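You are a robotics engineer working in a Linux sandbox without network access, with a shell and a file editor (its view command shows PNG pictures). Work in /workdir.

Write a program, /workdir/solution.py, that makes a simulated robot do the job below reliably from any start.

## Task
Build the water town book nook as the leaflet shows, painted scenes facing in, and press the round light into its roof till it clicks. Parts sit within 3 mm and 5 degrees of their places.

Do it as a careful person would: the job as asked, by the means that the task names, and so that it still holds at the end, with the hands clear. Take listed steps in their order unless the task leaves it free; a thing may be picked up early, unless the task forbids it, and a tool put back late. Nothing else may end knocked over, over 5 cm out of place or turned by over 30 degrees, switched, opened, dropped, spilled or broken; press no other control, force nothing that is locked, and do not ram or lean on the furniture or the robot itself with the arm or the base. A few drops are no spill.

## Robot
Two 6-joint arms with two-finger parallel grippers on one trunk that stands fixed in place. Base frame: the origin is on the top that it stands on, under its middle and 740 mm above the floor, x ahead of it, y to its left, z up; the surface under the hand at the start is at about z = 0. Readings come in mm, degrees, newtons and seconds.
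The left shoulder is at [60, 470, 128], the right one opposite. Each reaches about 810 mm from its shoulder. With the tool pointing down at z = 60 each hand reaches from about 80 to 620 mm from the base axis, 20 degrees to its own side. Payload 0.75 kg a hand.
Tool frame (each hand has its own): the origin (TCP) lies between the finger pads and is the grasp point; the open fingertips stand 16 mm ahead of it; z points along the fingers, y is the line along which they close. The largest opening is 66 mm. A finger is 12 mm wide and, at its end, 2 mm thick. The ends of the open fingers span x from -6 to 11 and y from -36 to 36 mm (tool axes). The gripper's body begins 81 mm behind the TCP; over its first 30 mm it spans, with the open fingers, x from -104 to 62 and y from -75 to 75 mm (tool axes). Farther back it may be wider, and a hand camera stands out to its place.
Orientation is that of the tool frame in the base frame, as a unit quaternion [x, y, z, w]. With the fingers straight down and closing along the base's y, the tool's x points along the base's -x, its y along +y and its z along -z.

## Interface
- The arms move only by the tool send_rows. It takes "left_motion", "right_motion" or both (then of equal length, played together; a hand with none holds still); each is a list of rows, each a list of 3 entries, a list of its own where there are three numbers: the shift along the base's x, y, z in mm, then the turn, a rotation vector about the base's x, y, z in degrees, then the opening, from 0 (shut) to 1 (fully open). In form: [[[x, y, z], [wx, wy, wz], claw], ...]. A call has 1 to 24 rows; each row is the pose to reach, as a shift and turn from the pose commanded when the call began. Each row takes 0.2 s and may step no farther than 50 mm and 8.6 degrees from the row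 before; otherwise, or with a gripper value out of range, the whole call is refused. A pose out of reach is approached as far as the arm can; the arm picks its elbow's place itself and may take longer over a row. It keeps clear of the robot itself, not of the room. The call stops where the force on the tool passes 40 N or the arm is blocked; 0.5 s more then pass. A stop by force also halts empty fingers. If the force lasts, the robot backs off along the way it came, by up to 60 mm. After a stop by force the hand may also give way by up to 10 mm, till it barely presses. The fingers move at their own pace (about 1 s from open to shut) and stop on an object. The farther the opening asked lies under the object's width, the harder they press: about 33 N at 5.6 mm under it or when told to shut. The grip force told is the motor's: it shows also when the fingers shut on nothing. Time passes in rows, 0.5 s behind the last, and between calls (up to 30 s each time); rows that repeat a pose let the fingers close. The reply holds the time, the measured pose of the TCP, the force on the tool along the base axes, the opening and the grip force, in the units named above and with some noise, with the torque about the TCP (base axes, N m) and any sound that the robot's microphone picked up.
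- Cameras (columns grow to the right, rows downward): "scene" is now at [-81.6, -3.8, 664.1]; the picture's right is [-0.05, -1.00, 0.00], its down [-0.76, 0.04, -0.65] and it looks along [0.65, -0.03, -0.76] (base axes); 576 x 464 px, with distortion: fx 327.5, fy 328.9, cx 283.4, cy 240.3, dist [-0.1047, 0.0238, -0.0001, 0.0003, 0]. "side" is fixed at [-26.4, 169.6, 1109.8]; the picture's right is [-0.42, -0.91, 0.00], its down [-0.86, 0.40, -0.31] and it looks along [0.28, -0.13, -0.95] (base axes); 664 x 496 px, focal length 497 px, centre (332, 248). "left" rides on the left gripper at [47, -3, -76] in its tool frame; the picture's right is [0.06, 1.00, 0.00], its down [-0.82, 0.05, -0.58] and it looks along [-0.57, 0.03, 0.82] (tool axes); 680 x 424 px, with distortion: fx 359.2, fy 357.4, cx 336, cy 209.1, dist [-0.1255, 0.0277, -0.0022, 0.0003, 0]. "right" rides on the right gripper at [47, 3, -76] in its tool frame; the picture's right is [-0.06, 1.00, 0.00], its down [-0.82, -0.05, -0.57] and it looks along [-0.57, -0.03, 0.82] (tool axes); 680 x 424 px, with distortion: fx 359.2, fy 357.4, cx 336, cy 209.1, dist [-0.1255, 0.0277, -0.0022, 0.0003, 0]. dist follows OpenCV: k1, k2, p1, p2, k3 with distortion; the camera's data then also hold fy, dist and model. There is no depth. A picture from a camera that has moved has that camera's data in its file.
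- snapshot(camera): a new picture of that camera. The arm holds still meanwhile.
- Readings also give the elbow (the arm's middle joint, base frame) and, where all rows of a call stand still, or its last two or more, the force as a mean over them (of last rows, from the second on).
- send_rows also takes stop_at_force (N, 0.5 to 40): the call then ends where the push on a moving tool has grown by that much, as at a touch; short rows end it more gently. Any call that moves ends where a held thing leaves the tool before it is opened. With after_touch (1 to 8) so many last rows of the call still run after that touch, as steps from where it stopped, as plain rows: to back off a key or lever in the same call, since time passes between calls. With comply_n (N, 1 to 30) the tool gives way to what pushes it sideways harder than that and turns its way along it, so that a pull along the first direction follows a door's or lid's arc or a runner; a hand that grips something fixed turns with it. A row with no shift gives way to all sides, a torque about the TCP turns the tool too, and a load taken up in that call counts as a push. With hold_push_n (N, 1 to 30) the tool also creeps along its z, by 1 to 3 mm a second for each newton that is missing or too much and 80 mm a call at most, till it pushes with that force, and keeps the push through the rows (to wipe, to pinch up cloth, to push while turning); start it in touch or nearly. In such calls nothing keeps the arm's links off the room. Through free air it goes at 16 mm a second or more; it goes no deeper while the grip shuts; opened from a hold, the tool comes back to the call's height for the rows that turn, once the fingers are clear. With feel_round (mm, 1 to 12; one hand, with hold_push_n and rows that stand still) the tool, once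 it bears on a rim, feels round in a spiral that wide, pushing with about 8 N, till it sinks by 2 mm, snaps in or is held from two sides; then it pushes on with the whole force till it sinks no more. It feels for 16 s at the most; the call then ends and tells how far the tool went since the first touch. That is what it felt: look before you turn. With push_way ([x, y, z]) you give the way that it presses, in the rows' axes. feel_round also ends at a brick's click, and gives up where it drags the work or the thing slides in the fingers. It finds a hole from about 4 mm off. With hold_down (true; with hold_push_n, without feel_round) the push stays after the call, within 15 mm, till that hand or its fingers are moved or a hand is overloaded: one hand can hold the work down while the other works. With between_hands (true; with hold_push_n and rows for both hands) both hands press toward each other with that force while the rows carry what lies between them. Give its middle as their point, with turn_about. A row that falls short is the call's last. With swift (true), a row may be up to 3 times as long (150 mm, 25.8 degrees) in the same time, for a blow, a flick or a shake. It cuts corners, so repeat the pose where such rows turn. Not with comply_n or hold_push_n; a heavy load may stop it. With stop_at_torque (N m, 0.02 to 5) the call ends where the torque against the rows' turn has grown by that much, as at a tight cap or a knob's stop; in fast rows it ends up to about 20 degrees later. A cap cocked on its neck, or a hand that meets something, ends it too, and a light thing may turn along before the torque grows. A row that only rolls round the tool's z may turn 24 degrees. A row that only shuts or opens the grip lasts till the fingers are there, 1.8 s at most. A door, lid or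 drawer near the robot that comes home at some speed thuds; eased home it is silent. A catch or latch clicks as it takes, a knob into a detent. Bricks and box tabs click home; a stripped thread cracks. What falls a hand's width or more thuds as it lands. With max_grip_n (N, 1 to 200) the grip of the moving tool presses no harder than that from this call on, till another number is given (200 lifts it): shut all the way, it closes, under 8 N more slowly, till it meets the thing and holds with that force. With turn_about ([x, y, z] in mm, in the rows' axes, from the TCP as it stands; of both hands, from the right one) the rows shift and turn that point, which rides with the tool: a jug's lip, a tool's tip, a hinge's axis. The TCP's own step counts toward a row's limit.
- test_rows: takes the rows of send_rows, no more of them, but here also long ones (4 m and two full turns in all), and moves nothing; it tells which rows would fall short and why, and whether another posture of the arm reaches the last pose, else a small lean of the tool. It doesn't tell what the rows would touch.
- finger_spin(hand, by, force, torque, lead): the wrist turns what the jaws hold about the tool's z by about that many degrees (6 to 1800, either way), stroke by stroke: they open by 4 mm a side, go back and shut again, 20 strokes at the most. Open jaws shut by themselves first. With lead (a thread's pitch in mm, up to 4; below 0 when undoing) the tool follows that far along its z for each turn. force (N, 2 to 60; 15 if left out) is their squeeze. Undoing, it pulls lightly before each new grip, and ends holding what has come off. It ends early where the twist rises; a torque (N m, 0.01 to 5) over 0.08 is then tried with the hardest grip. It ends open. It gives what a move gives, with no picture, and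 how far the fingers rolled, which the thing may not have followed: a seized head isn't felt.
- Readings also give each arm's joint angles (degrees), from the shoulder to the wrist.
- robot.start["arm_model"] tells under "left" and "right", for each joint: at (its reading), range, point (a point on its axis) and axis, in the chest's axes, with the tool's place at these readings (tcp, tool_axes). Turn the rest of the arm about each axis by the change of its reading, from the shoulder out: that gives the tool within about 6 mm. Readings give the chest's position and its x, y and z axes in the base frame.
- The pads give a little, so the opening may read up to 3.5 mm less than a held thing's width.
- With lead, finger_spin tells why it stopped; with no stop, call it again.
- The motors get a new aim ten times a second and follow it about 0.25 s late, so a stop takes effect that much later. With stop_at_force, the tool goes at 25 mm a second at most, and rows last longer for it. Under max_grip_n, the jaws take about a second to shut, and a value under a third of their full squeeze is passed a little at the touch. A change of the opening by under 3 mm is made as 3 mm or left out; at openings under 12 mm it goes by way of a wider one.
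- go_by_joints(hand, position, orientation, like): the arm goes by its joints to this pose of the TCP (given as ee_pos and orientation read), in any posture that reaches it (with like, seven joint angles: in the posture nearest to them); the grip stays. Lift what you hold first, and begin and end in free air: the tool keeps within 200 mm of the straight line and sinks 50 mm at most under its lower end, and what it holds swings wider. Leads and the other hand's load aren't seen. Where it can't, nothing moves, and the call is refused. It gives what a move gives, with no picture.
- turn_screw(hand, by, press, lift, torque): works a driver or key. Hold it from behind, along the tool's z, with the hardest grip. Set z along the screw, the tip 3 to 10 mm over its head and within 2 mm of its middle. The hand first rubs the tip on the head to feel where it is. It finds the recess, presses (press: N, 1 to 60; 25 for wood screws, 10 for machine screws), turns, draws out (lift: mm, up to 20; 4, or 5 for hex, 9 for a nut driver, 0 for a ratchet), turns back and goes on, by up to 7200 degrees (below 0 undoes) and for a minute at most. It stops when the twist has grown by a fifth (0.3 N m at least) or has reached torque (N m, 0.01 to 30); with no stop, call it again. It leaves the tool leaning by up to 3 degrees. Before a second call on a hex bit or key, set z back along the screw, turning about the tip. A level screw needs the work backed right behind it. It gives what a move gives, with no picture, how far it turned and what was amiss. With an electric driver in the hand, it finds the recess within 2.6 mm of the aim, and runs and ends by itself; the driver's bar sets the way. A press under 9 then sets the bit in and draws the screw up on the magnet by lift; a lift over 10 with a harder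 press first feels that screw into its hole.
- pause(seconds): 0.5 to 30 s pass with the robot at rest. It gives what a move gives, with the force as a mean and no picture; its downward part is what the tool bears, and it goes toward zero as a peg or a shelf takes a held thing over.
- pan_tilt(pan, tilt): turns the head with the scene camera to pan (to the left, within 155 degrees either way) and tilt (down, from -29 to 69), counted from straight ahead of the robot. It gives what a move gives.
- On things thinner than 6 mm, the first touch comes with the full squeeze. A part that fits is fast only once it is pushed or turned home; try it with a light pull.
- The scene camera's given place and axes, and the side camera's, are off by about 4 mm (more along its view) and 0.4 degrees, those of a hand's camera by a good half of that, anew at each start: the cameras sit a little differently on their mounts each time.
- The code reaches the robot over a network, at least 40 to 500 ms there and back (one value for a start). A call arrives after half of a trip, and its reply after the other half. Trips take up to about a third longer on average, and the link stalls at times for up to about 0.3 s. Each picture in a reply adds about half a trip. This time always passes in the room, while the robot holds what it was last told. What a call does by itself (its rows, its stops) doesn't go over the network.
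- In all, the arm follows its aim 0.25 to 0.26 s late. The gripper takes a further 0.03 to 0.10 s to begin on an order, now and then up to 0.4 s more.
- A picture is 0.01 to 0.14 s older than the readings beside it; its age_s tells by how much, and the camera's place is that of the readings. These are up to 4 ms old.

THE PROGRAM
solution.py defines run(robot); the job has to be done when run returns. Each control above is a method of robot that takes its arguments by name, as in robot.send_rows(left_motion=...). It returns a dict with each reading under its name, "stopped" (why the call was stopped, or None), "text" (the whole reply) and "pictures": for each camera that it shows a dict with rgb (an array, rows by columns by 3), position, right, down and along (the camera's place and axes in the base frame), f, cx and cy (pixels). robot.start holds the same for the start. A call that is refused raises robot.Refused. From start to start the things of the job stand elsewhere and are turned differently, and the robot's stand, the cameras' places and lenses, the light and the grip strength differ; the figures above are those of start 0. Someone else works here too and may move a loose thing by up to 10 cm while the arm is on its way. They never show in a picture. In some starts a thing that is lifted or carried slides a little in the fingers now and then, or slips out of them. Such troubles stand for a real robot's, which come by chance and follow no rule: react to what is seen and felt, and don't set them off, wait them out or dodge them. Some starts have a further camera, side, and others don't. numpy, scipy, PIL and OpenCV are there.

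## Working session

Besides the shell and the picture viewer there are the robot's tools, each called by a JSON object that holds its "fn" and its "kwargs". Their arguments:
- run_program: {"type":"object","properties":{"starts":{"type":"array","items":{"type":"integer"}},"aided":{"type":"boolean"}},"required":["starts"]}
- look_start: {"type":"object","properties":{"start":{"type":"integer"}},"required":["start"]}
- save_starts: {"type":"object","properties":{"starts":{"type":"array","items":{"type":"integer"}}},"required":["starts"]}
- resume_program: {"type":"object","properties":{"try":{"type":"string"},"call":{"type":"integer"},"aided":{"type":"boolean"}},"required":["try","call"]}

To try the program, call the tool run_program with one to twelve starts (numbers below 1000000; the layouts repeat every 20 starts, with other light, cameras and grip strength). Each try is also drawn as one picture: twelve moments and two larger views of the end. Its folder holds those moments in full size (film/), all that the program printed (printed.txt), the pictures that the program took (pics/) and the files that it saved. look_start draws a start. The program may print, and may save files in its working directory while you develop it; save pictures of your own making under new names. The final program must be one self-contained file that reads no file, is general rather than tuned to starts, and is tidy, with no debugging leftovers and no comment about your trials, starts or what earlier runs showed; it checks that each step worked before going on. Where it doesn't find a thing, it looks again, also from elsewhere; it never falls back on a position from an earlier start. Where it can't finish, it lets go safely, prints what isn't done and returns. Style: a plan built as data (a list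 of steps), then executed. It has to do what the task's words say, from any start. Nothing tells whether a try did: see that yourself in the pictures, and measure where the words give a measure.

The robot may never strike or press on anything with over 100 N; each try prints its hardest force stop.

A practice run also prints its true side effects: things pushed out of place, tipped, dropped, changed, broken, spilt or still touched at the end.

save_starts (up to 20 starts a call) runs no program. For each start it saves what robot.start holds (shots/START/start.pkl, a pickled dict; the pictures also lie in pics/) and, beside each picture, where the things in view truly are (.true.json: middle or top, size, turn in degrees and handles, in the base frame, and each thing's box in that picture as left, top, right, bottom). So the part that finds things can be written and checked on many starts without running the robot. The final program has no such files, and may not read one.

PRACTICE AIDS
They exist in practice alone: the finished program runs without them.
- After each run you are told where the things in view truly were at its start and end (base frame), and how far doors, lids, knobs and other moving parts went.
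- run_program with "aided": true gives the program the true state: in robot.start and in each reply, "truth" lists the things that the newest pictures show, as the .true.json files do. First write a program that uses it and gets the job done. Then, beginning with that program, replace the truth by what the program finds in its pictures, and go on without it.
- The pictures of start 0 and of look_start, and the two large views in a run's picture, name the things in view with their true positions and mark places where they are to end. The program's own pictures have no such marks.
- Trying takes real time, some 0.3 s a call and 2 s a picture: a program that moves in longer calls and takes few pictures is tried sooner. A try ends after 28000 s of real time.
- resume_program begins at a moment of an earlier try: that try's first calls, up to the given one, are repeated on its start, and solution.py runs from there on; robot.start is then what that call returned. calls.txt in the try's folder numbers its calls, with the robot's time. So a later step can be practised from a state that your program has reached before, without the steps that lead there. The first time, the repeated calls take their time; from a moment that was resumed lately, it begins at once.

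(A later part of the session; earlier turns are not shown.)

```bash
cd /workdir; cat src/e_vision.py src/f_body.py src/g_room.py
```

```text
# ------------------------------------------------------------------ pictures

def look_up(image, pixels):
    """Values of an image at an array of (column, row) places."""
    places = np.ascontiguousarray(pixels, np.float32).reshape(len(pixels), -1, 2)
    values = cv2.remap(image, places, None, cv2.INTER_LINEAR, borderMode=cv2.BORDER_CONSTANT)
    return values.reshape(pixels.shape[:-1] + image.shape[2:])


def likeness(seen, paints):
    """From 0 to 1: may these colours be those paints, somewhere between shaded and lit?"""
    lit, shaded = COLOURS[paints, 0], COLOURS[paints, 1]
    share = np.clip((seen.sum(-1) - shaded.sum(-1)) / (lit - shaded).sum(-1), 0, 1)
    paint = shaded + share[..., None] * (lit - shaded)
    light = (seen * paint).sum(-1) / (paint * paint).sum(-1) + 1e-3
    tint = np.linalg.norm(seen - light[..., None] * paint, axis=-1) / (np.linalg.norm(seen, axis=-1) + 0.15)
    return np.where(paints == PAINT["any"], 1, 1 / (1 + (tint / 0.09) ** 2 + (np.log(light) / 0.4) ** 2) ** 2)


class Picture:
    """A picture with its lens distortion taken out, and the camera's pose as read."""

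    def __init__(self, data, gain=(1, 1, 1)):
        height, width = data["rgb"].shape[:2]
        self.focal = float(data["f"])
        self.centre = np.array([data["cx"] + 36, data["cy"] + 20])
        self.size = np.array([width + 72, height + 40])
        lens = np.array([[self.focal, 0, data["cx"]], [0, data.get("fy", self.focal), data["cy"]], [0, 0, 1]])
        plain = np.array([[self.focal, 0, self.centre[0]], [0, self.focal, self.centre[1]], [0, 0, 1]])
        maps = cv2.initUndistortRectifyMap(lens, np.array(data.get("dist", np.zeros(5)), float), None,
                                           plain, tuple(self.size.tolist()), cv2.CV_32FC1)
        self.rgb = cv2.remap(np.ascontiguousarray(data["rgb"], np.uint8), *maps, cv2.INTER_CUBIC,
                             borderMode=cv2.BORDER_REPLICATE)
        self.valid = ((maps[0] > 3) & (maps[0] < width - 4) & (maps[1] > 3) & (maps[1] < height - 4))
        self.valid[[0, -1]] = self.valid[:, [0, -1]] = False
        axes = np.array([data["right"], data["down"], data["along"]], float).T
        self.read = frame(Rotation.from_matrix(axes).as_matrix(), data["position"])
        self.balance(gain)

    def balance(self, gain):
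        self.colours = cv2.GaussianBlur(self.rgb * (np.array(gain, np.float32) / 255), (0, 0), 0.8)

    def pixels(self, points):
        """Where points, given in the camera's frame, appear."""
        return self.focal * points[..., :2] / np.maximum(points[..., 2:], 1) + self.centre

    def shows(self, pixels):
        column, row = np.moveaxis(np.clip(np.rint(pixels), 0, self.size - 1).astype(int), -1, 0)
        return self.valid[row, column]


class Edges:
    """The edge points of a shape that a camera sees, with their normals in the picture."""

    def __init__(self, picture, shape, pose, screens=(), most=500):
        """pose leads from the shape to the camera; screens are (shape, pose, swell) in the way."""
        eye = inv(pose)[:3, 3]
        facing = np.einsum("nj,nkj->nk", unit(eye - shape.points), shape.faces)
        front, back = facing.max(1), facing.min(1)
        index = np.flatnonzero(np.where(shape.marked, front > 0.2, (front > 0) & ((back <= 0) | shape.sharp)))
        points = apply(pose, shape.points[index])
        index = index[(points[:, 2] > 20) & picture.shows(picture.pixels(points))]
        thinning = max(1, round(len(index) / most / 1.5))
        index = index[::thinning]
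        index = index[~shape.hides(eye, shape.points[index], -0.2)]
        for screen, screen_pose, swell in screens:
            into = inv(screen_pose)
            index = index[~screen.hides(into[:3, 3], apply(into @ pose, shape.points[index]), swell)]
        main, marked = facing[index].argmax(1), shape.marked[index]
        fold = (back[index] > 0) & ~marked
        self.points = apply(pose, shape.points[index])
        broad = shape.widths[index] * facing[index] * picture.focal / self.points[:, 2:] > 4
        colours = np.where(broad, shape.colours[index], PAINT["any"])
        self.inside = np.choose(main, colours.T)
        self.outside = np.where(marked | fold, np.choose(1 - main, colours.T), PAINT["any"])
        self.crease = fold & (shape.colours[index, 0] == shape.colours[index, 1])
        self.pixels = picture.pixels(self.points)
        run = picture.pixels(self.points + 0.1 * shape.along[index] @ pose[:3, :3].T) - self.pixels
        normals = unit(run[:, ::-1] * (1, -1))
        within = np.where(fold[:, None], shape.points[index] - shape.faces[index, 1 - main], shape.within[index])
        inward = picture.pixels(apply(pose, within)) - self.pixels
        self.normals = normals * np.where((inward * normals).sum(1) > 0, -1, 1)[:, None]
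        self.weight = (np.minimum(10 * np.linalg.norm(run, axis=1) * shape.length[index] * thinning, 12)
                       * np.where(self.crease, 0.35, 1))
        x, y, z = self.points.T
        self.lever = picture.focal / z[:, None] * np.c_[
            self.normals, -(self.normals[:, 0] * x + self.normals[:, 1] * y) / z]

    def __len__(self):
        return len(self.points)

    def evidence(self, picture, reach):
        """Along each normal: the offsets of the steps in colour, and how well each suits this edge."""
        steps = np.arange(-reach - 3, reach + 4)
        places = self.pixels[:, None] + steps[:, None] * self.normals[:, None]
        side = 1.2 * self.normals[:, None, ::-1] * (1, -1)
        before, after = look_up(picture.colours, places - side), look_up(picture.colours, places + side)
        seen = (before + after + look_up(picture.colours, places)) / 3
        slope = np.linalg.norm(seen[:, 2:] - seen[:, :-2], axis=-1)
        low, here, high = slope[:, 1:-3], slope[:, 2:-2], slope[:, 3:-1]
        askew = np.linalg.norm(after - before, axis=-1)[:, 3:-3]
        inner, outer = (seen[:, :-6] + seen[:, 1:-5]) / 2, (seen[:, 6:] + seen[:, 5:-1]) / 2
        floor = 0.02 + 0.025 * np.linalg.norm(inner + outer, axis=-1)
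        strength = here**2 / (here**2 + floor**2 + 3 * askew**2) * ((here >= low) & (here > high))
        strength *= 0.03 + 0.97 * likeness(inner, self.inside[:, None])
        strength *= 0.03 + 0.97 * likeness(outer, self.outside[:, None])
        strength *= picture.shows(places[:, 3:-3])
        offsets = steps[3:-3] + np.clip(0.5 * (high - low) / np.maximum(2 * here - low - high, 1e-6), -0.5, 0.5)
        best = np.argsort(-strength, axis=1)[:, :5]
        return np.take_along_axis(offsets, best, 1), np.take_along_axis(strength, best, 1)


# ------------------------------------------------------------------ fitting shapes to pictures

class Unknown:
    """A pose to be found, with a first guess and how far that may be off (own axes; mm, degrees)."""

    def __init__(self, pose, mm=None, degrees=None, spread=None):
        self.pose, self.guess = pose.copy(), pose.copy()
        if spread is None:
            spread = np.diag(np.r_[np.broadcast_to(mm, 3), np.broadcast_to(degrees, 3) * DEG] ** 2)
        self.doubt = self.spread = spread


def links_of(links):
    """The pose at the end of a row of poses, and the pose of each unknown among them."""
    pose, places = np.eye(4), []
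    for link in links:
        pose = pose @ (link.pose if isinstance(link, Unknown) else link)
        if isinstance(link, Unknown):
            places.append((link, pose))
    return pose, places


def slopes_of(links, points, ways, unknowns):
    """How far points that ride on a row of poses go along given ways, as the unknowns change."""
    slopes = np.zeros((len(points), len(unknowns), 6))
    for unknown, pose in links_of(links)[1]:
        if unknown in unknowns:
            slopes[:, unknowns.index(unknown)] += np.c_[
                ways @ pose[:3, :3], np.cross(points - pose[:3, 3], ways) @ pose[:3, :3]]
    return slopes.reshape(len(points), 6 * len(unknowns))


def firmness_of(unknowns):
    return block_diag(*(np.linalg.inv(unknown.doubt) for unknown in unknowns))


@dataclass
class Sight:
    """One shape in one picture. Camera, shape and screens each lie at the end of a row of poses."""
    picture: Picture
    camera: list
    shape: Shape
    links: list
    screens: list = field(default_factory=list)
    match: float = 0.0
    length: float = 0.0

    def edges(self, most=500):
        back = inv(links_of(self.camera)[0])
        screens = [(shape, back @ links_of(links)[0], swell) for shape, links, swell in self.screens]
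        return Edges(self.picture, self.shape, back @ links_of(self.links)[0], screens, most)

    def slopes(self, edges, unknowns):
        """How each edge point moves along its normal as the unknowns change."""
        camera = links_of(self.camera)[0]
        points, ways = apply(camera, edges.points), edges.lever @ camera[:3, :3].T
        return slopes_of(self.links, points, ways, unknowns) - slopes_of(self.camera, points, ways, unknowns)

    def firmness(self, unknowns):
        """What this sight can be expected to tell of the unknowns."""
        edges = self.edges(120)
        slopes = self.slopes(edges, unknowns)
        return slopes.T @ (slopes * (edges.weight * ~edges.crease)[:, None]) / 16


def fit(sights, unknowns, reaches=(10, 4, 3)):
    """Moves the unknowns till the shapes' edges lie on those of the pictures."""
    size, firmness = 6 * len(unknowns), firmness_of(unknowns)
    for reach in reaches:
        found = [(sight, sight.edges()) for sight in sights]
        for sight in sights:
            sight.match = sight.length = 0.0
        found = [(sight, edges) for sight, edges in found if len(edges)]
        if not found:
            return
        slopes = np.vstack([sight.slopes(edges, unknowns) for sight, edges in found])
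        weight = np.concatenate([edges.weight for _, edges in found]) / 8
        offsets, strength = map(np.vstack, zip(*(edges.evidence(sight.picture, reach) for sight, edges in found)))
        drift = np.concatenate([as_six(inv(unknown.guess) @ unknown.pose) for unknown in unknowns])

        def settle(change, widths):
            for width in widths:
                miss = offsets - (slopes @ change)[:, None]
                chance = strength * np.exp(-0.5 * (miss / width) ** 2)
                total = chance.sum(1)
                trust = weight * total / (total + 0.12) / (0.25 + 0.5 * width**2)
                pull = (chance * miss).sum(1) / (total + 1e-9)
                normal = slopes.T @ (trust[:, None] * slopes) + firmness
                change = change + np.linalg.solve(normal, slopes.T @ (trust * pull) - firmness @ (drift + change))
            close = (strength * np.exp(-0.5 * (offsets - (slopes @ change)[:, None]) ** 2)).max(1)
            worth = 3 * weight @ close - 0.5 * (drift + change) @ firmness @ (drift + change)
            return worth, change, normal, close

        trials = [settle(np.zeros(size), np.geomspace(reach / 2.5, 0.9, 8))]
        if reach > 5:
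            scatter = np.linalg.inv(firmness + slopes.T @ slopes / len(slopes) * 8 / reach**2)
            starts = RNG.multivariate_normal(np.zeros(size), scatter, 300, method="eigh")
            some = slice(None, None, max(1, len(slopes) // 250))
            miss = offsets[some] - (starts @ slopes[some].T)[..., None]
            promise = (strength[some] / (1 + (miss / 2) ** 2)).max(-1) @ weight[some]
            trials += [settle(starts[k], np.geomspace(2.2, 0.9, 7)) for k in np.argsort(-promise)[:6]]
        _, change, normal, close = max(trials, key=lambda trial: trial[0])
        spread = np.linalg.inv(normal)
        for k, unknown in enumerate(unknowns):
            unknown.pose = unknown.pose @ nudge(change[6 * k:6 * k + 6])
            unknown.spread = spread[6 * k:6 * k + 6, 6 * k:6 * k + 6]
        for (sight, edges), part in zip(found, np.split(close, np.cumsum([len(e) for _, e in found])[:-1])):
            counted = edges.weight * ~edges.crease
            sight.length = counted.sum()
            sight.match = counted @ np.minimum(part / 0.5, 1) / max(sight.length, 1e-9)


def match_of(sights):
    """The share of the edges that were found, in all these sights."""
    return sum(sight.match * sight.length for sight in sights) / (sum(sight.length for sight in sights) + 30)


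def slide(sight, span, stride=2):
    """Searches the picture around a sight for its outline: (agreement, shift in pixels)."""
    edges = sight.edges(90)
    if len(edges) < 8:
        return 0.0, np.zeros(2)
    steps = np.arange(-span, span + 1, stride)
    shifts = np.stack(np.meshgrid(steps, steps), -1).reshape(-1, 2)
    keep = ~edges.crease
    places = edges.pixels[keep, None] + shifts
    across = (1 + 0.8 * stride) * edges.normals[keep, None]
    inner, outer = look_up(sight.picture.colours, places - across), look_up(sight.picture.colours, places + across)
    step = ((inner - outer) ** 2).sum(-1)
    agree = (0.25 + 0.75 * step / (step + 0.01)) * likeness(inner, edges.inside[keep, None])
    agree *= likeness(outer, edges.outside[keep, None])
    score = edges.weight[keep] @ agree / edges.weight[keep].sum()
    return score.max(), shifts[score.argmax()].astype(float)


# ------------------------------------------------------------------ the robot's body

FULL_OPENING, FINGER_TIP, PAD_MIDDLE = 66, 16, 2.7
FINGER = np.array([(16, -2.4, 7.8, 0, 2), (-60, -23.2, 25.5, 4, 26)])  # z, then from and to in x and y
PALM = Shape([(block((-26, 30), 150, (-113, -81)), "finger"), (block(60, 62, (-215, -113)), "finger"),
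              (block((-104, -26), 48, (-138, -92)), "finger"), (block((30, 62), 22, (-100, -64)), "finger")], spacing=50)
FOREARM_SHAPE = Shape([(block(56, 84, (-30, FOREARM + 20)), "finger")], spacing=50)
UPPER_ARM_SHAPE = Shape([(block((-30, 30), 90, (0, 300)), "finger"), (block((-30, 85), 90, (270, 330)), "finger")],
                        spacing=50)
FOOT = Shape([(turned([(105, -128), (105, -105), (70, -55), (70, 25)], 12), "finger")], spacing=50)
MAST = Shape([(turned([(62, 0), (62, 60), (45, 90)], 12, (-10, 0)), "finger"),
              (block((-130, 25), 70, (0, 600)), "finger")], spacing=50)
PALM_BALLS = np.array([(x, y, -97, 22) for x in (-10, 14) for y in (-58, -29, 0, 29, 58)]
                      + [(-82, 0, -112, 34), (-48, 0, -125, 28), (47, 0, -82, 20)]
                      + [(0, 0, z, 42) for z in (-135, -168, -200)], float)
FOREARM_BALLS = np.array([(0, 0, z, 45) for z in range(0, 280, 45)], float)


@functools.cache
def finger_shape(opening):
    """Both fingers, at an opening in whole millimetres."""
    base = (-81, -23.2, 20, 4, 26)
    shape = Shape([(np.vstack([block((back, front), side * (opening / 2 + np.array([inner, outer])), (z, z))
                               for z, back, front, inner, outer in [*FINGER, base]]), "finger")
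                   for side in (-1, 1)], spacing=3)
    shape.sharp[:] = False
    return shape


@functools.cache
def finger_balls(opening):
    """Balls (centre, radius) that fill the fingers, in the tool's frame."""
    balls = []
    for z in (15, 12, 8, 3, -3, -10, -18, -28, -40, -54, -70):
        back, front, inner, outer = (np.interp(z, FINGER[::-1, 0], FINGER[::-1, k]) for k in range(1, 5))
        radius = (outer - inner) / 2
        balls += [(x, side * (opening / 2 + inner + radius), z, radius * 1.1)
                  for x in np.linspace(back + 0.7 * radius, front - 0.7 * radius, 3) for side in (-1, 1)]
    return np.array(balls)


@functools.cache
def cover(shape):
    """Points all over a shape."""
    axes = [np.linspace(-half, half, 1 + 2 * int(np.ceil(half / 14))) for half in shape.half]
    grid = np.stack(np.meshgrid(*axes), -1).reshape(-1, 3) + shape.middle
    points = np.vstack([shape.points, grid[shape.depths(grid).min(1) < 0.1]])
    points = points[np.argsort(-np.linalg.norm(points - shape.middle, axis=1))]
    return points[np.unique(np.round(points / 9), axis=0, return_index=True)[1]]


def load_balls(shape, hold):
    """Balls that cover a held shape; hold is its pose in the tool's frame."""
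    return np.c_[apply(hold, cover(shape)), np.ones(len(cover(shape)))]


# ------------------------------------------------------------------ the room and ways through it

TABLE = ((40, 770), (-640, 640))
LEVERS = np.array([620, 560, 480, 230, 280, 140])  # how far a joint's turn moves the hand, at most
SAFE_HEIGHT = 125
WALL = Shape([(block((TABLE[0][1] + 20, 1200), 2400, (0, 1200)), "any")], spacing=500)
UNSEEN_TALL = Shape([(block((170, 900), 1300, (0, 178)), "any"), (block((540, 900), 1300, (0, 270)), "any")],
                    spacing=500)
UNSEEN_LOW = Shape([(block((130, 900), 1300, (0, 100)), "any")], spacing=500)


class Room:
    """All that is known to stand on the table."""

    def __init__(self):
        self.parts = kit()
        self.plinth = self.parts["plinth"]
        self.board = board_shape()
        self.arms = {}

    def things(self, without=()):
        """(shape, pose) of the board and of each part that is not in a hand."""
        things = [(part.shape, part.pose) for part in self.parts.values()
                  if part.pose is not None and part.state != "held" and part not in without]
        return things + [(self.board, self.plinth.pose)] * (self.plinth.pose is not None)

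    def obstacles(self, arm, without=()):
        missing = [part.shape.half[2] for part in self.parts.values() if part.pose is None and part not in without]
        unseen = [UNSEEN_TALL if max(missing) > 60 else UNSEEN_LOW] if missing else []
        fixed = [(shape, np.eye(4)) for shape in [WALL, MAST] + unseen]
        feet = [(FOOT, shift(*shoulder)) for shoulder in SHOULDERS.values()]
        return self.things(without) + fixed + feet + arm.other.body()

    def floor(self, points):
        """The height of the board or the table under some points."""
        if self.plinth.pose is None:
            return np.full(np.shape(points)[:-1], BOARD_TOP)
        local = apply(inv(self.plinth.pose), points) - self.board.middle
        return np.where((np.abs(local[..., :2]) < self.board.half[:2]).all(-1), BOARD_TOP, 0)

    def put_down(self, shape, pose):
        """The pose moved up or down till the shape touches what is under it."""
        corners = apply(pose, shape.corners)
        return shift(z=(self.floor(corners) - corners[:, 2]).max()) @ pose


def clearance(obstacles, centres, radii, care=30):
    """For each set of balls, the least distance to the table and the obstacles, up to care."""
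    points, radii = centres.reshape(-1, 3), np.tile(radii, len(centres))
    room = np.minimum(points[:, 2] - radii, care)
    if len(points):
        low, high = (points - radii[:, None]).min(0) - care, (points + radii[:, None]).max(0) + care
        for shape, pose in obstacles:
            middle, half = apply(pose, shape.middle), np.abs(pose[:3, :3]) @ shape.half
            if (middle + half > low).all() and (middle - half < high).all():
                room = np.minimum(room, shape.distances(apply(inv(pose), points), radii + room) - radii)
    return room.reshape(centres.shape[:2]).min(1, initial=care)


def carry(poses, balls):
    """The centres of balls that ride on each of some poses."""
    return balls[:, :3] @ poses[:, :3, :3].swapaxes(1, 2) + poses[:, None, :3, 3]


def straight(start, end, step):
    """Joint angles from one posture to another, so that the hand moves by about a step at most."""
    count = int(np.linalg.norm((end - start) * LEVERS) / step) + 1
    return np.linspace(start, end, count + 1)


def route(arm, goal, margin):
    """Postures that lead the arm to the goal, clear of everything and high where it can; or None."""
    obstacles, ends = arm.room.obstacles(arm), np.array([arm.joints, goal])
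    at_ends = np.minimum(arm.clearance(ends, obstacles, care=margin), margin) - 1.5

    def needed(joints):
        away = np.linalg.norm((joints[:, None] - ends) * LEVERS, axis=-1)
        return np.minimum((at_ends + 0.12 * np.maximum(away - 15, 0)).min(1), margin - 0.1)

    def lifted(tool):
        inward = unit((arm.shoulder - tool[:3, 3]) * (1, 1, 0))
        return [shift(*(up * UP + back * way)) @ tool for up in (0, 35, 80, 140, 210)
                for back, way in ((0, inward), (60, -tool[:3, 2]), (70, inward), (160, inward)) if up or back]

    nodes = np.vstack([ends, arm.solve(np.array([pose for tool in arm.tool(ends) for pose in lifted(tool)]))])
    for count in (25, 120, 300):
        share = RNG.uniform(size=(count, 1))
        spare = share * ends[0] + (1 - share) * ends[1] + RNG.normal(size=(count, 6)) * count**0.5 * 2 * DEG
        spare[:, 1] -= RNG.uniform(0, 40, count) * DEG
        nodes = np.vstack([nodes, spare])
        usable = joint_room(nodes) > 0
        usable[usable] = arm.clearance(nodes[usable], obstacles, care=margin) > needed(nodes[usable])
        usable[:2] = True
        nodes = nodes[usable]
        lowest = arm.lowest(nodes)
        places = arm.tool(nodes)[:, :2, 3]
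        sweep = np.linalg.norm(places[:, None] - places, axis=-1) + 80 * np.abs(nodes[:, None] - nodes)[..., 3:].sum(-1)
        cost = (70 + np.linalg.norm((nodes[:, None] - nodes) * LEVERS, axis=-1)
                + sweep * np.maximum(SAFE_HEIGHT - np.minimum(lowest[:, None], lowest), 0) / 20)
        free = set()
        for _ in range(2 * count):
            lengths, before = dijkstra(cost, indices=1, return_predecessors=True)
            if np.isinf(lengths[0]):
                break
            way = [0]
            while way[-1] != 1:
                way.append(before[way[-1]])
            for a, b in zip(way, way[1:]):
                steps = straight(nodes[a], nodes[b], 0.7 * margin)
                if (a, b) not in free and (arm.clearance(steps, obstacles, care=margin) < needed(steps)).any():
                    cost[a, b] = cost[b, a] = np.inf
                    break
                free.add((a, b))
            else:
                return nodes[way]
    return None
```

```bash
cd /workdir; cat src/h_arm.py src/i_eyes.py
```

```text
# ------------------------------------------------------------------ the arms

SHOULDERS = {"left": np.array([60.0, 470, 128]), "right": np.array([60.0, -470, 128])}
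MOUNTS = {"left": nudge([46.6, -3, -76, *np.radians([-28.11, -26.45, 83.65])]),
          "right": nudge([46.6, 3, -76, *np.radians([-26.85, -28.52, 90.22])])}
FRICTION = np.array([0.27, 0.42, 0.40, 0.13, 0.10, 0.31]) * DEG  # how far each joint trails its aim
DROOP = np.array([0, 0.135, 0.13, 0.6, 0.3, 0]) * DEG  # for each N m of the arm's own weight
STIFFNESS = np.array([43, 265, 227, 78, 37, 10])  # N m for a radian


def weight_on_joints(joints):
    """About the torque (N m) with which the arm's own weight turns each joint."""
    upper, fore, link, tool = chain(np.zeros(3), joints)
    elbow, wrist = fore[..., :3, 3], link[..., :3, 3]
    hand = 0.009 * 100 * tool[..., :3, 2]
    lower = hand + 0.013 * (wrist - elbow)
    whole = lower + 0.021 * elbow
    return np.stack([(np.cross(moment, -UP) * axis).sum(-1) for moment, axis in (
        (0 * hand, UP), (whole, upper[..., :3, 1]), (lower, fore[..., :3, 1]),
        (hand, fore[..., :3, 2]), (hand, link[..., :3, 1]), (0 * hand, UP))], -1)


class Calibration:
    """How an arm truly stands for given readings, learnt from what its camera sees.

    The values are the joints' offsets, the shoulder's shift, the camera's slip on its mount,
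    and how far the joints give under weight.
    """
    DOUBT = np.r_[np.array([1, 0.6, 0.6, 2.2, 2.2, 2.2]) * DEG, 8, 6, 1.2, 2, 2, 2.5,
                  np.array([0.3, 0.3, 0.3, 0.05, 0.08, 0.4]) * DEG]
    NOISE = np.diag(np.r_[np.full(3, 0.5), np.full(3, 0.12 * DEG)] ** 2)

    def __init__(self, hand):
        self.hand = hand
        self.values, self.spread = np.zeros(len(self.DOUBT)), np.diag(self.DOUBT**2)
        self.seen, self.mount_seen = [], None

    def offsets(self, read, values=None):
        values = self.values if values is None else values
        return values[:6] + weight_on_joints(read) * values[[15, 15, 16, 17, 17, 17]]

    def shoulder(self, values=None):
        return SHOULDERS[self.hand] + (self.values if values is None else values)[6:9]

    def mount(self, values=None):
        return MOUNTS[self.hand] @ nudge((self.values if values is None else values)[9:15])

    def camera(self, read, values=None):
        return chain(self.shoulder(values), read + self.offsets(read, values))[3] @ self.mount(values)

    def misses(self, read, cameras):
        """How the cameras lie off those that the values give, and how that changes with each value."""
        def miss(values):
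            off = np.linalg.inv(cameras) @ self.camera(read, values)
            return np.c_[off[:, :3, 3], Rotation.from_matrix(off[:, :3, :3]).as_rotvec()]

        here, steps = miss(self.values), 0.01 * self.DOUBT
        return here, np.stack([miss(self.values + step) - here for step in np.diag(steps)], -1) / steps

    def doubt(self, reads):
        """How far the camera may be off, for each of some readings."""
        slopes = self.misses(reads, self.camera(reads))[1]
        return slopes @ self.spread @ slopes.swapaxes(1, 2) + self.NOISE

    def learn(self, read=None, camera=None):
        """Takes in a camera pose that was found at these readings."""
        if camera is not None:
            self.seen.append((read, camera.pose, np.linalg.inv(camera.spread + self.NOISE)))
        for _ in range(3):
            normal, pull = np.diag(self.DOUBT**-2), -self.values / self.DOUBT**2
            if self.mount_seen is not None:
                slip, firmness = self.mount_seen
                normal[9:15, 9:15] += firmness
                pull[9:15] += firmness @ (slip - self.values[9:15])
            if self.seen:
                reads, cameras, firmness = map(np.array, zip(*self.seen))
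                misses, slopes = self.misses(reads, cameras)
                firmness /= 1 + np.einsum("ni,nij,nj->n", misses, firmness, misses)[:, None, None] / 25
                normal += np.einsum("nia,nij,njb->ab", slopes, firmness, slopes)
                pull -= np.einsum("nia,nij,nj->a", slopes, firmness, misses)
            self.spread = np.linalg.inv(normal)
            self.values = self.values + self.spread @ pull


class Arm:
    """One arm. Joint angles and poses are the true ones, unless they are called read or aimed."""

    def __init__(self, robot, hand, room):
        self.robot, self.hand, self.room = robot, hand, room
        self.calibration = Calibration(hand)
        self.trim = np.zeros(6)  # what the last moves showed the aim to lack
        self.way = np.zeros(6)  # the way that each joint last went
        self.claw, self.load, self.hold = 1.0, None, None
        self.take_in(robot.start)
        self.aim = chain(SHOULDERS[hand], self.read)[3]
        room.arms[hand] = self

    # What the arm is like

    @property
    def other(self):
        return self.room.arms[OTHER[self.hand]]

    @property
    def shoulder(self):
        return self.calibration.shoulder()

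    @property
    def joints(self):
        return self.read + self.calibration.offsets(self.read)

    @property
    def pose(self):
        return self.tool(self.joints)

    def tool(self, joints):
        return chain(self.shoulder, joints)[3]

    def solve(self, tools):
        return solve_joints(self.shoulder, tools)

    def levers(self, point):
        """How a point on the tool shifts and turns as each joint turns."""
        upper, fore, link, tool = chain(self.shoulder, self.joints)[:, :3]
        axes = np.array([UP, upper[:, 1], fore[:, 1], fore[:, 2], link[:, 1], tool[:, 2]])
        pivots = np.array([upper, upper, fore, link, link, link])[..., 3]
        return np.c_[np.cross(axes, point - pivots), axes].T

    def body(self, joints=None):
        """(shape, pose) of the arm's links and of what it holds."""
        upper, fore, _, tool = chain(self.shoulder, self.joints if joints is None else joints)
        body = [(UPPER_ARM_SHAPE, upper), (FOREARM_SHAPE, fore), (PALM, tool),
                (finger_shape(round(self.opening)), tool)]
        return body + ([(self.load.shape, tool @ self.hold)] if self.load else [])

    def balls(self):
        load = [load_balls(self.load.shape, self.hold)] if self.load else []
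        return np.vstack([PALM_BALLS, finger_balls(round(self.opening))] + load)

    def lowest(self, joints):
        balls = self.balls()
        return (carry(self.tool(joints), balls)[..., 2] - balls[:, 3]).min(1)

    def clearance(self, joints, obstacles, care, balls=None):
        """The room left in each posture, for the forearm and the whole hand or some of its balls."""
        _, fore, _, tool = chain(self.shoulder, joints)
        balls = self.balls() if balls is None else balls
        centres = np.concatenate([carry(tool, balls), carry(fore, FOREARM_BALLS)], axis=1)
        room = clearance(obstacles, centres, np.r_[balls[:, 3], FOREARM_BALLS[:, 3]], care)
        outer = carry(np.linalg.inv(fore) @ tool, PALM_BALLS[:-3])
        outer[..., 2] = np.maximum(outer[..., 2] - FOREARM + 20, 0)
        folded = (np.linalg.norm(outer, axis=-1) - PALM_BALLS[:-3, 3]).min(1) < 36
        return np.where(folded, -1, room)

    # Readings

    def take_in(self, reply):
        reading = frame(Rotation.from_quat(reply[f"{self.hand}_orientation"]).as_matrix(),
                        reply[f"{self.hand}_ee_pos"])
        self.read = solve_joints(SHOULDERS[self.hand], reading)
        self.angles = reply[f"{self.hand}_joint angles"]
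        self.opening = reply[f"{self.hand}_gripper_width"]
        self.force = np.array(reply[f"{self.hand}_wrist_force"])

    # Moving

    def aimed(self, joints, way):
        """The joint angles to aim at, so that soft joints going that way come to rest at these."""
        read = joints - self.calibration.offsets(joints)
        return read - DROOP * weight_on_joints(read) + FRICTION * way + self.trim

    def send(self, aims, **options):
        """Plays a row of aimed joint angles. Returns the last reply."""
        poses = list(chain(SHOULDERS[self.hand], np.array(aims))[3])
        rows, last = [], self.aim
        for pose in poses:
            mm, degrees = gap(last, pose)
            count = int(max(mm / 46, degrees / 8)) + 1
            rows += [blend(last, pose, (k + 1) / count) for k in range(count)]
            last = pose
        for first in range(0, len(rows), 24):
            some = rows[first:first + 24]
            motion = [[(pose[:3, 3] - self.aim[:3, 3]).tolist(),
                       Rotation.from_matrix(pose[:3, :3] @ self.aim[:3, :3].T).as_rotvec(degrees=True).tolist(),
                       self.claw] for pose in some]
            reply = self.robot.send_rows(**{f"{self.hand}_motion": motion}, **options)
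            for arm in self.room.arms.values():
                arm.take_in(reply)
            self.aim = some[-1]
            if reply["stopped"]:
                self.aim = chain(SHOULDERS[self.hand], self.aimed(self.joints, 0))[3]
                raise Stopped(f"the {self.hand} arm stopped: {reply['stopped']}")
        return reply

    def restart(self):
        """Gives the arm a whole new aim where it stands, so that the aim is known again."""
        self.aim = chain(SHOULDERS[self.hand], self.aimed(self.joints, 0))[3]
        reply = self.robot.go_by_joints(hand=self.hand, position=self.aim[:3, 3].tolist(), like=self.angles,
                                        orientation=Rotation.from_matrix(self.aim[:3, :3]).as_quat().tolist())
        self.take_in(reply)

    def follow(self, path, rest=2):
        """Moves through a row of postures, the first of which is where the arm stands."""
        aims = []
        for before, joints in zip(path, path[1:]):
            self.way = np.clip(self.way + (joints - before) / (0.05 * DEG), -1, 1)
            aims.append(self.aimed(joints, self.way))
        return self.send(aims + aims[-1:] * rest)

    def margin(self):
        """The room to keep on the way: more while the arm is not yet calibrated."""
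        return 20 + 22 / (1 + len(self.calibration.seen) ** 2)

    def travel(self, goal):
        """Goes to a posture by a free route."""
        corners = route(self, goal, self.margin())
        if corners is None:
            raise Trouble(f"the {self.hand} arm finds no free way")
        self.take_route(corners)

    def take_route(self, corners):
        path, self.trim = [corners[0]], np.zeros(6)
        for start, end in zip(corners, corners[1:]):
            (mm, degrees), swing = gap(*self.tool(np.array([start, end]))), np.abs(end - start).max() / DEG
            count = int(max(mm / 36, degrees / 6.5, swing / 6.5, np.linalg.norm((end - start) * LEVERS) / 60)) + 2
            share = np.linspace(0, 1, count + 1)[1:, None]
            path += list(start + (share - 0.1 * np.sin(2 * np.pi * share)) * (end - start))
        self.follow(np.array(path), rest=3)

    def line(self, start, end, step=8):
        """Joint angles along the straight line between two poses of the tool."""
        mm, degrees = gap(start, end)
        shares = np.linspace(0, 1, int(max(mm / step, 4 * degrees / step)) + 2)
        return self.solve(np.array([frame(blend(start, end, share)[:3, :3],
                                          start[:3, 3] + share * (end - start)[:3, 3]) for share in shares]))

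    def glide(self, goal, step=12, rest=2):
        """Moves the tool straight to a pose, by a step a row."""
        path = self.line(self.pose, goal, step)
        if joint_room(path).min() < -4 or np.abs(np.diff(path, axis=0)).max() > 40 * DEG:
            raise Trouble(f"the {self.hand} arm cannot go straight there")
        return self.follow(path, rest)

    def wait(self, seconds=0.5):
        reply = self.robot.pause(seconds=seconds)
        for arm in self.room.arms.values():
            arm.take_in(reply)

    def stay(self, rows=3):
        return self.send([solve_joints(SHOULDERS[self.hand], self.aim)] * rows)

    def open_to(self, width):
        self.claw = float(np.clip(width / FULL_OPENING, 0, 1))
        return self.stay()

    def miss(self, goal, point):
        """The shift of a point on the tool, and the turn, that would bring the tool to a pose."""
        move = goal @ inv(self.pose)
        return np.r_[apply(move, point) - point, as_six(move)[3:]]

    def steer(self, goal, point, weights):
        """One small move towards a pose. Joints that would have to turn back are spared where others will do."""
        levers, miss = weights[:, None] * self.levers(point), weights * self.miss(goal, point)

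        def outcome(used):
            change = np.linalg.lstsq(levers * used, miss, rcond=1e-4)[0] * used
            risk = np.linalg.norm(levers, axis=0) * FRICTION * used * np.where(change * self.way < 0, 0.3, 0.06)
            return ((levers @ change - miss) ** 2).sum() + (risk**2).sum(), change

        _, change = min(map(outcome, itertools.product((0, 1), repeat=6)), key=lambda one: one[0])
        start = solve_joints(SHOULDERS[self.hand], self.aim)
        way = np.where(change == 0, self.way, np.sign(change))
        end, self.way = start + change + 0.8 * FRICTION * (way - self.way), way
        rows = int(np.linalg.norm(levers @ change) / 3) + 1
        reply = self.send(list(np.linspace(start, end, rows + 1)[1:]) + [end] * 2)
        self.trim = np.clip(self.trim + end - self.aimed(self.joints, way), -1.5 * DEG, 1.5 * DEG)
        return reply

    def settle(self, goal, point, weights, within, tries=6):
        """Steers till the tool stands at a pose. The point (in the tool's frame) is the one that matters."""
        for _ in range(tries):
            if np.linalg.norm(weights * self.miss(goal, apply(self.pose, point))) < within:
                break
            self.steer(goal, apply(self.pose, point), weights)

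    def bear(self, point, newtons, rows=5):
        """Presses straight down through a point, with no push to the side."""
        start = solve_joints(SHOULDERS[self.hand], self.aim)
        torques = -newtons * self.levers(point)[2] / 1000
        self.way = np.where(np.abs(torques) > 0.5, np.sign(torques), 0)
        end = self.aimed(self.joints, self.way) + torques / STIFFNESS
        return self.send(list(np.linspace(start, end, rows + 1)[1:]) + [end] * 2)
# ------------------------------------------------------------------ looking

PAVING = np.array([(x, y, 0) for x in (-62, -25, -12, 20, 32, 66) for y in (-40, 40)], float)
CELL = 4


def probes(shape, pose):
    """Points in a shape that stands at this pose, and points close around it, on a few levels."""
    corners = apply(pose, shape.corners)
    low, high = corners.min(0), corners.max(0)
    points = RNG.uniform(low - 14, high + 14, (20000, 3))
    points[:, 2] = RNG.choice(np.linspace(low[2], high[2], 13)[1::2].round(), len(points))
    outside = shape.depths(apply(inv(pose), points)).min(1)
    return points[outside < -0.5][:160], points[(outside > 5) & (outside < 14)][:160]


class View:
    """A picture, the pose of its camera, and the robot's body as it stood then."""

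    def __init__(self, room, name, picture, camera):
        self.room, self.name, self.picture, self.camera = room, name, picture, camera
        self.arm = room.arms.get(name)
        self.body = [(FOOT, [shift(*shoulder)], 0) for shoulder in SHOULDERS.values()]
        for arm in room.arms.values():
            if arm is self.arm:
                self.read, self.fingers = arm.read, finger_shape(round(arm.opening))
                self.tool = [camera, inv(arm.calibration.mount())]
                self.body += [(shape, self.tool + [inv(arm.pose) @ pose], 1.5) for shape, pose in arm.body()[3:]]
            else:
                self.body += [(shape, [pose], 4) for shape, pose in arm.body()]
        self.paints = {}

    def screens(self, without):
        ground = (self.room.board, self.room.plinth.shape)
        things = [(shape, [pose], 0 if shape in ground else 1) for shape, pose in self.room.things()]
        return [screen for screen in things + self.body if screen[0] is not without]

    def sight(self, shape, links):
        return Sight(self.picture, [self.camera], shape, links, self.screens(shape))

    def pixels(self, points):
        return self.picture.pixels(apply(inv(self.camera.pose), points))

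    def scale(self, point):
        """Pixels to a millimetre at this point."""
        return self.picture.focal / np.linalg.norm(point - self.camera.pose[:3, 3])

    def over_table(self):
        """At half size: which pixels have the table behind them."""
        (width, height), centre = self.picture.size, self.picture.centre
        rays = np.dstack(np.meshgrid(np.arange(0, width, 2) - centre[0], np.arange(0, height, 2) - centre[1],
                                     self.picture.focal)) @ self.camera.pose[:3, :3].T
        ground = self.camera.pose[:2, 3] - rays[..., :2] * self.camera.pose[2, 3] / np.minimum(rays[..., 2:], -1)
        low, high = np.transpose(TABLE)
        return self.picture.valid[::2, ::2] & ((ground > low - 20) & (ground < high + 20)).all(-1)

    def likeness(self, paint):
        if paint not in self.paints:
            self.paints[paint] = likeness(self.picture.colours[::2, ::2], np.array(PAINT[paint])).astype(np.float32)
        return self.paints[paint]

    def painted(self, part):
        """At half size: where the picture shows a part's paints, and where it shows anything new on the table."""
        free = self.over_table.astype(np.float32)
        for shape, links, _ in self.screens(part.shape):
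            pose = inv(self.camera.pose) @ links_of(links)[0]
            for corners in shape.solids * (shape is not self.room.board):
                corners = apply(pose, corners)
                if corners[:, 2].mean() > 5:
                    outline = np.clip(self.picture.pixels(corners) / 2, -3000, 3000).round().astype(np.int32)
                    cv2.fillConvexPoly(free, cv2.convexHull(outline), 0)
        like = np.max([self.likeness(paint) for paint in part.keys], axis=0) ** 4
        plain = np.maximum(self.likeness("table"), self.likeness("board")) ** 4
        return np.dstack([free * like / (like + plain + 0.004), free])


class Eyes:
    """Takes pictures and finds the parts in them."""

    def __init__(self, robot, room):
        self.robot, self.room = robot, room
        self.gains, self.latest = {}, {}

    def take(self, name):
        data = self.robot.snapshot(camera=name)["pictures"][name]
        gain = self.gains.get(name, np.full(3, 170 / max(np.percentile(data["rgb"], 95), 1)))
        picture, arm = Picture(data, gain), self.room.arms.get(name)
        self.latest[name] = picture
        if arm is None:
            return View(self.room, name, picture, Unknown(picture.read, 4, 0.4))
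        return self.imagine(arm, arm.joints[None])[0]

    def imagine(self, arm, postures):
        """Views from some postures of an arm, all with its latest picture."""
        cameras, doubts = arm.tool(postures) @ arm.calibration.mount(), arm.calibration.doubt(postures)
        return [View(self.room, arm.hand, self.latest[arm.hand], Unknown(camera, spread=doubt))
                for camera, doubt in zip(cameras, doubts)]

    def balance(self, view):
        """Sets a camera's colours by the plinth's paving."""
        seen = look_up(view.picture.rgb, view.pixels(apply(self.room.plinth.pose, PAVING))[None])[0]
        lit = np.median(seen[np.argsort(seen.sum(1))[4:]], axis=0)
        self.gains[view.name] = np.array([179, 180, 174]) / np.maximum(lit, 20)
        view.picture.balance(self.gains[view.name])
        view.paints.clear()

    def orient(self, view):
        """Finds the camera's pose by the plinth. Tells whether that worked."""
        plinth, camera, focal = self.room.plinth, view.camera, view.picture.focal
        sight = view.sight(plinth.shape, [plinth.pose])
        doubt = np.sqrt(np.diag(camera.doubt))
        span = view.scale(plinth.pose[:3, 3]) * doubt[:2].max() + focal * doubt[3:5].max()
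        if span > 8:
            right, down = slide(sight, int(2.5 * span), 3)[1] / focal
            camera.pose = camera.pose @ nudge([0, 0, 0, down, -right, 0])
        fit([sight], [camera], (18, 10, 6, 3, 3) if span > 4 else (8, 3, 3))
        return sight.match > 0.55 and sight.length > 300

    def guesses(self, part, views):
        """Poses on the table in which a part would fill its paints in all the views, likeliest first."""
        grid = np.stack(np.meshgrid(np.arange(*TABLE[0], CELL), np.arange(*TABLE[1], CELL), [0.0]), -1)[:, :, 0]
        grid[..., 2] = self.room.floor(grid)
        maps, rim = [view.painted(part) for view in views], int(part.shape.radius / CELL) + 5

        @functools.cache
        def layer(height):
            points = (grid + height * UP).astype(np.float32)
            shown, seen = sum(look_up(image, view.pixels(points) / 2)
                              for view, image in zip(views, maps)).transpose(2, 0, 1)
            return np.pad((shown + 0.15) / (seen + 0.6), rim, "edge")

        def filled(points):
            cells = np.rint(points[:, :2] / CELL).astype(int) + rim
            return sum(layer(z)[y:y + grid.shape[0], x:x + grid.shape[1]]
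                       for (x, y), z in zip(cells, points[:, 2])) / len(points)

        found = []
        for rest in part.rests:
            rest = shift(*-apply(rest, (part.sign or part.shape).middle) * (1, 1, 0)) @ rest
            rest = shift(z=-apply(rest, part.shape.corners)[:, 2].min()) @ rest
            inner, outer = probes(part.sign or part.shape, rest)
            period = 360 / len(part.turns) if abs(rest[2, 2]) > 0.9 else 360
            abouts = np.arange(0, period, 6 if part.shape.radius > 80 else 15)
            scores = np.array([filled(apply(turn("z", about), inner)) - filled(apply(turn("z", about), outer))
                               for about in abouts])
            peaks = np.argwhere(scores == maximum_filter(scores, (5, 11, 11), mode=("wrap", "nearest", "nearest")))
            for k, row, column in peaks[np.argsort(-scores[tuple(peaks.T)])[:12]]:
                found.append((scores[k, row, column], shift(*grid[row, column]) @ turn("z", abouts[k]) @ rest))
        return sorted(found, key=lambda guess: -guess[0])

    def measure(self, part, pose, views, mm=(6, 6, 2), degrees=(4, 4, 8), reaches=(10, 5, 3)):
        """Fits a part to some views, whose cameras may give a little: (match, pose, sights)."""
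        middle = apply(pose, part.shape.middle)
        unknown = Unknown(shift(*middle), mm, degrees)
        sights = [view.sight(part.shape, [unknown, shift(*-middle) @ pose]) for view in views]
        sights = [sight for sight in sights if len(sight.edges(40)) > 8]
        for sight in sights:
            camera = sight.camera[0]
            sight.camera = [Unknown(camera.pose, spread=camera.spread)]
        fit(sights, [unknown] + [sight.camera[0] for sight in sights], reaches)
        return match_of(sights), unknown.pose @ shift(*-middle) @ pose, sights

    def search(self, part, views):
        """The pose on the table that best explains the views, and how well: (match, pose)."""
        large = part.shape.radius > 80
        doubts = ((15, 15, 0.3), (0.3, 0.3, 6), (26, 12, 6, 3)) if large else ((6, 6, 3), (6, 6, 8), (12, 6, 3))

        def tried(pose):
            match, pose, sights = self.measure(part, pose, views, *doubts)
            return sum((sight.match - 0.35) * sight.length for sight in sights), match, pose

        found = [tried(self.room.plinth.pose @ clip @ turn("z", about)) for clip in part.clips for about in (0, 180)]
        if found and max(found, key=lambda one: one[0])[1] > part.sure:
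            return max(found, key=lambda one: one[0])[1:]
        guesses = self.guesses(part, views)
        for score, guess in guesses[:10]:
            if found and score < 0.9 * guesses[0][0] and max(match for _, match, _ in found) > part.sure:
                break
            found.append(tried(guess))
        _, _, pose = max(found, key=lambda one: one[0])
        if large:
            variants = [shift(y=share * part.shape.half[1]) for share in (-0.6, -0.3, 0.3, 0.6)] + [turn("z", 180)]
            found += [tried(pose @ variant) for variant in variants]
        return max(found, key=lambda one: one[0])[1:]
```

```bash
cd /workdir; cat src/j_skills.py src/k_grips.py
```

```text
# ------------------------------------------------------------------ getting to know the robot and the table

PARKED = {"left": np.array([-8, -30, 105, 0, 80, 0]) * DEG, "right": np.array([8, -30, 105, 0, 80, 0]) * DEG}
LARGE_FIRST = ("sky", "green wall", "red wall", "gate", "roof", "leaflet",
               "tree", "pagoda", "bridge", "beam", "light", "lamp", "boat")


def viewpoints(arm, target, distances, elevations, margin, count=2500, obstacles=None):
    """Free postures in which the arm's camera sees a point between its open fingers."""
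    low, high = zip((-180, 180), elevations, (-180, 180), (-14, 2), distances)
    about, elevation, roll, aside, distance = RNG.uniform(low, high, (count, 5)).T
    rays = spin("z", about * DEG) @ spin("y", (90 + elevation) * DEG) @ spin("z", roll * DEG)
    cameras = np.tile(np.eye(4), (count, 1, 1))
    cameras[:, :3, :3] = rays @ spin("x", aside * DEG)
    cameras[:, :3, 3] = target - distance[:, None] * rays[..., 2]
    joints = arm.solve(cameras @ inv(arm.calibration.mount()))
    joints = joints[(joint_room(joints) > 6) & (np.abs(joints[:, 3]) < 100 * DEG)][:count // 10]
    obstacles = arm.room.obstacles(arm) if obstacles is None else obstacles
    return joints[arm.clearance(joints, obstacles, care=margin + 1) > margin]


def effort(start, ends):
    return np.linalg.norm((ends - start) * LEVERS, axis=-1)


class Scout:
    """Moves the cameras about, to calibrate the arms and to find things."""

    def __init__(self, robot):
        self.robot, self.room = robot, Room()
        self.arms = [Arm(robot, hand, self.room) for hand in HANDS]
        self.eyes = Eyes(robot, self.room)
        self.plinth = self.room.plinth

    def park(self, arm):
        if effort(arm.joints, PARKED[arm.hand]) > 60:
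            arm.travel(PARKED[arm.hand])

    def go_to_one(self, arm, postures, costs):
        """Goes to the cheapest posture that has a free route."""
        for k in np.argsort(costs)[:4]:
            corners = route(arm, postures[k], arm.margin())
            if corners is not None:
                return arm.take_route(corners)
        raise Trouble(f"the {arm.hand} arm finds no place to look from")

    def find_plinth(self):
        for pan, tilt in ((0, 52), (20, 56), (-20, 56), (0, 40)):
            self.robot.pan_tilt(pan=pan, tilt=tilt)
            view = self.eyes.take("scene")
            match, pose = self.eyes.search(self.plinth, [view])
            if match > 0.15:
                self.plinth.pose = shift(*pose[:2, 3], PLINTH_TOP) @ turn("z", heading(pose))
                self.eyes.balance(view)
                return view
        raise Trouble("the plinth is not to be seen")

    def calibrate(self, arm, count, distances):
        """Looks at the plinth from the postures that teach the most."""
        views = []
        for _ in range(2 * count):
            postures = viewpoints(arm, self.plinth.pose[:3, 3], distances, (40, 85), arm.margin() + 5)
            gain = np.linalg.slogdet(arm.calibration.doubt(postures))[1]
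            self.go_to_one(arm, postures, effort(arm.joints, postures) / 350 - gain)
            view = self.eyes.take(arm.hand)
            if self.eyes.orient(view):
                self.eyes.balance(view)
                arm.calibration.learn(view.read, view.camera)
                views.append(view)
                if len(views) == count:
                    self.find_fingers(arm, views)
                    return views
        raise Trouble(f"the {arm.hand} camera does not find the plinth")

    def find_fingers(self, arm, views):
        """Learns from the fingers in its own pictures how the camera sits on the hand."""
        mount = Unknown(MOUNTS[arm.hand], (2, 2, 3), 0.3)
        sights = [Sight(view.picture, [mount], view.fingers, []) for view in views]
        fit(sights, [mount], (24, 12, 5, 3))
        if match_of(sights) > 0.55:
            arm.calibration.mount_seen = (as_six(inv(mount.guess) @ mount.pose),
                                          np.linalg.inv(mount.spread + Calibration.NOISE / 2))
            arm.calibration.learn()

    def in_sight(self, eye, points):
        """Which points no known thing hides from the eye."""
        hidden = [shape.hides(inv(pose)[:3, :3] @ eye + inv(pose)[:3, 3], apply(inv(pose), points))
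                  for shape, pose in self.room.things() if shape is not self.room.board]
        return ~np.any(hidden, axis=0)

    def look_over(self, arm, target, earlier=()):
        """A view of the table around a point, from another side than the earlier ones."""
        postures = viewpoints(arm, target, (230, 400), (50, 90), arm.margin() + 5)
        eyes = (arm.tool(postures) @ arm.calibration.mount())[:, :3, 3]
        costs = effort(arm.joints, postures) / 500
        for view in earlier:
            costs += 2 * np.exp(-((eyes - view.camera.pose[:3, 3]) ** 2).sum(1) / 150**2)
        costs += [4 * np.mean(~self.in_sight(eye, target + circle(25, 20, 6))) for eye in eyes]
        self.go_to_one(arm, postures, costs)
        return self.eyes.take(arm.hand)

    def least_seen(self, views):
        """The point near the board that the views show worst."""
        points = apply(self.plinth.pose, RNG.uniform((-210, -480, -10), (290, 480, -10), (600, 3)))
        leaflet, seen = self.room.parts["leaflet"], np.zeros(len(points))
        for view in views:
            eye = view.camera.pose[:3, 3]
            seen += (view.picture.shows(view.pixels(points)) * self.in_sight(eye, points)
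                     / np.linalg.norm(points - eye, axis=1) ** 2)
        if leaflet.pose is not None:
            seen[leaflet.shape.distances(apply(inv(leaflet.pose), points), 60) < 50] = np.inf
        return points[seen.argmin()]

    def find(self, parts, views, rounds=6):
        """Finds parts on the table, and takes more views while some are missing."""
        for attempt in range(rounds + 1):
            leads = []
            for part in parts:
                if part.pose is None:
                    match, pose = self.eyes.search(part, views)
                    if match > part.sure:
                        part.pose = pose
                    else:
                        leads.append(apply(pose, part.shape.middle) * (1, 1, 0))
            if not leads or attempt == rounds:
                return
            for target in (leads[attempt % len(leads)], self.least_seen(views)):
                arm = min(self.arms, key=lambda arm: np.linalg.norm(arm.shoulder - target))
                with contextlib.suppress(Trouble):
                    self.park(arm.other)
                    views.append(self.look_over(arm, target, views))

    def survey(self):
        """Calibrates both arms and finds all the parts."""
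        for arm in self.arms:
            arm.restart()
            self.park(arm)
        views = [self.find_plinth()]
        for arm in self.arms:
            views += self.calibrate(arm, 5, (260, 400))
            for x, y in ((520, 200), (220, 200), (300, 420), (540, 420)):
                with contextlib.suppress(Trouble):
                    views.append(self.look_over(arm, np.array([x, y * np.sign(arm.shoulder[1]), 0])))
            self.park(arm)
        self.find([self.room.parts[name] for name in LARGE_FIRST], views)


# ------------------------------------------------------------------ choosing a grip

APPROACH = np.array([shift(z=-back) for back in (0, 8, 22, 50)])
LIFT = 32


def wide(grip):
    """The opening with which the hand comes to a grip."""
    return min(grip.width + 24, FULL_OPENING)


def loose(grip):
    """The opening with which the hand leaves a grip."""
    return max(grip.width + 6, 15)


def awkwardness(arm, tools, opening, obstacles):
    """What speaks against the open hand going straight to or from each pose, and against lifting it there."""
    costs, fingers = np.full(len(tools), np.inf), finger_balls(round(opening))
    index = np.flatnonzero((tools[:, 2, 2] < -0.15) & (np.abs(tools[:, 2, 1]) < 0.55))
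    ways = np.concatenate([tools[index, None] @ APPROACH, shift(z=LIFT) @ tools[index, None]], axis=1)
    joints = arm.solve(ways)
    room = joint_room(joints).min(1)
    keep = (room > 1) & (np.ptp(joints, axis=1).max(1) < 60 * DEG)
    index, ways, joints, room = index[keep], ways[keep, :-1].reshape(-1, 4, 4), joints[keep, :-1], room[keep]
    by_fingers, by_palm = (np.maximum(clear.reshape(-1, len(APPROACH)).min(1), 1e-9) for clear in (
        clearance(obstacles, carry(ways, fingers), fingers[:, 3], 8),
        arm.clearance(joints.reshape(-1, 6), obstacles, 20, PALM_BALLS)))
    costs[index] = (2 / by_fingers + 6 / by_palm + (9 / room) ** 2
                    + (np.arccos(np.clip(-tools[index, 2, 2], -1, 1)) / (50 * DEG)) ** 2)
    return np.where(costs < 12, costs, np.inf)


def free_spots(room, part, count=60):
    """Poses on clear and level ground in which a part can be left: lying as it does, or upright if it is squat."""
    rests = [frame(part.pose[:3, :3])] * bool(abs(part.pose[2, 2]) < 0.5) + [np.eye(4)] * bool(part.shape.half[2] < 30)
    points, spots = cover(part.shape), []
    for (x, y, about), rest in zip(RNG.uniform((150, -330, -180), (520, 420, 180), (1500, 3)), itertools.cycle(rests)):
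        pose = room.put_down(part.shape, shift(x, y) @ turn("z", about) @ rest @ shift(*-part.shape.middle))
        around = apply(pose, points)
        level = np.ptp(room.floor(around[:, None] + circle(15, 0, 4))) == 0
        if level and all(shape.distances(apply(inv(place), around + 12 * UP), 30).min()
                         > (10 if shape is room.board else 28) for shape, place in room.things([part])):
            spots.append(pose)
            if len(spots) == count:
                break
    return spots


@dataclass
class Move:
    """One way of carrying a part: to where it belongs, or to where it can be taken better."""
    cost: float
    arm: Arm
    grip: Grip
    tool: np.ndarray  # in the part's frame
    target: np.ndarray  # of the part
    final: bool


def best_move(room, part, goals, arms, spots=(), haste=0.0):
    """The first of the moves that bring a part to one of its goals most easily, maybe by way of spots; or None."""
    poses, options = [part.pose, *goals, *spots], []
    final = (0 < np.arange(len(poses))) & (np.arange(len(poses)) <= len(goals))
    for arm, grip in itertools.product(arms, part.grips):
        tools, penalties = map(np.array, zip(*grip.poses()))
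        shut, obstacles = finger_balls(round(grip.width + 3)), room.obstacles(arm, [part])
        depths = part.shape.depths(carry(tools, shut).reshape(-1, 3)).min(1).reshape(len(tools), -1)
        table = np.array([awkwardness(arm, pose @ tools, loose(grip) if last else wide(grip),
                                      obstacles + [(part.shape, pose)]) for pose, last in zip(poses, final)])
        table += np.where((depths > shut[:, 3]).all(1), penalties / 2, np.inf)
        table[0] += haste * np.nan_to_num(effort(arm.joints, arm.solve(part.pose @ tools @ APPROACH[-1])))
        options += [(arm, grip, tool, costs) for tool, costs in zip(tools, table.T) if np.isfinite(costs).sum() > 1]
    if not options:
        return None
    table, places = np.array([option[3] for option in options]), np.array(poses)[:, :3, 3]
    steps = np.array([(table + table[:, [k]]).min(0) for k in range(len(poses))])
    steps += np.linalg.norm(places[:, None] - places, axis=-1) / 400
    steps[final] = np.inf
    weights = np.where(final, 1, 0.4)
    onward = dijkstra((weights * steps + ~final).T, indices=np.flatnonzero(final), min_only=True)
    totals = (weights * steps[0] + ~final + onward)[1:]
    if np.isinf(totals.min()):
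        return None
    target = 1 + totals.argmin()
    arm, grip, tool, _ = options[(table[:, 0] + table[:, target]).argmin()]
    return Move(totals.min(), arm, grip, tool, poses[target], final[target])
```

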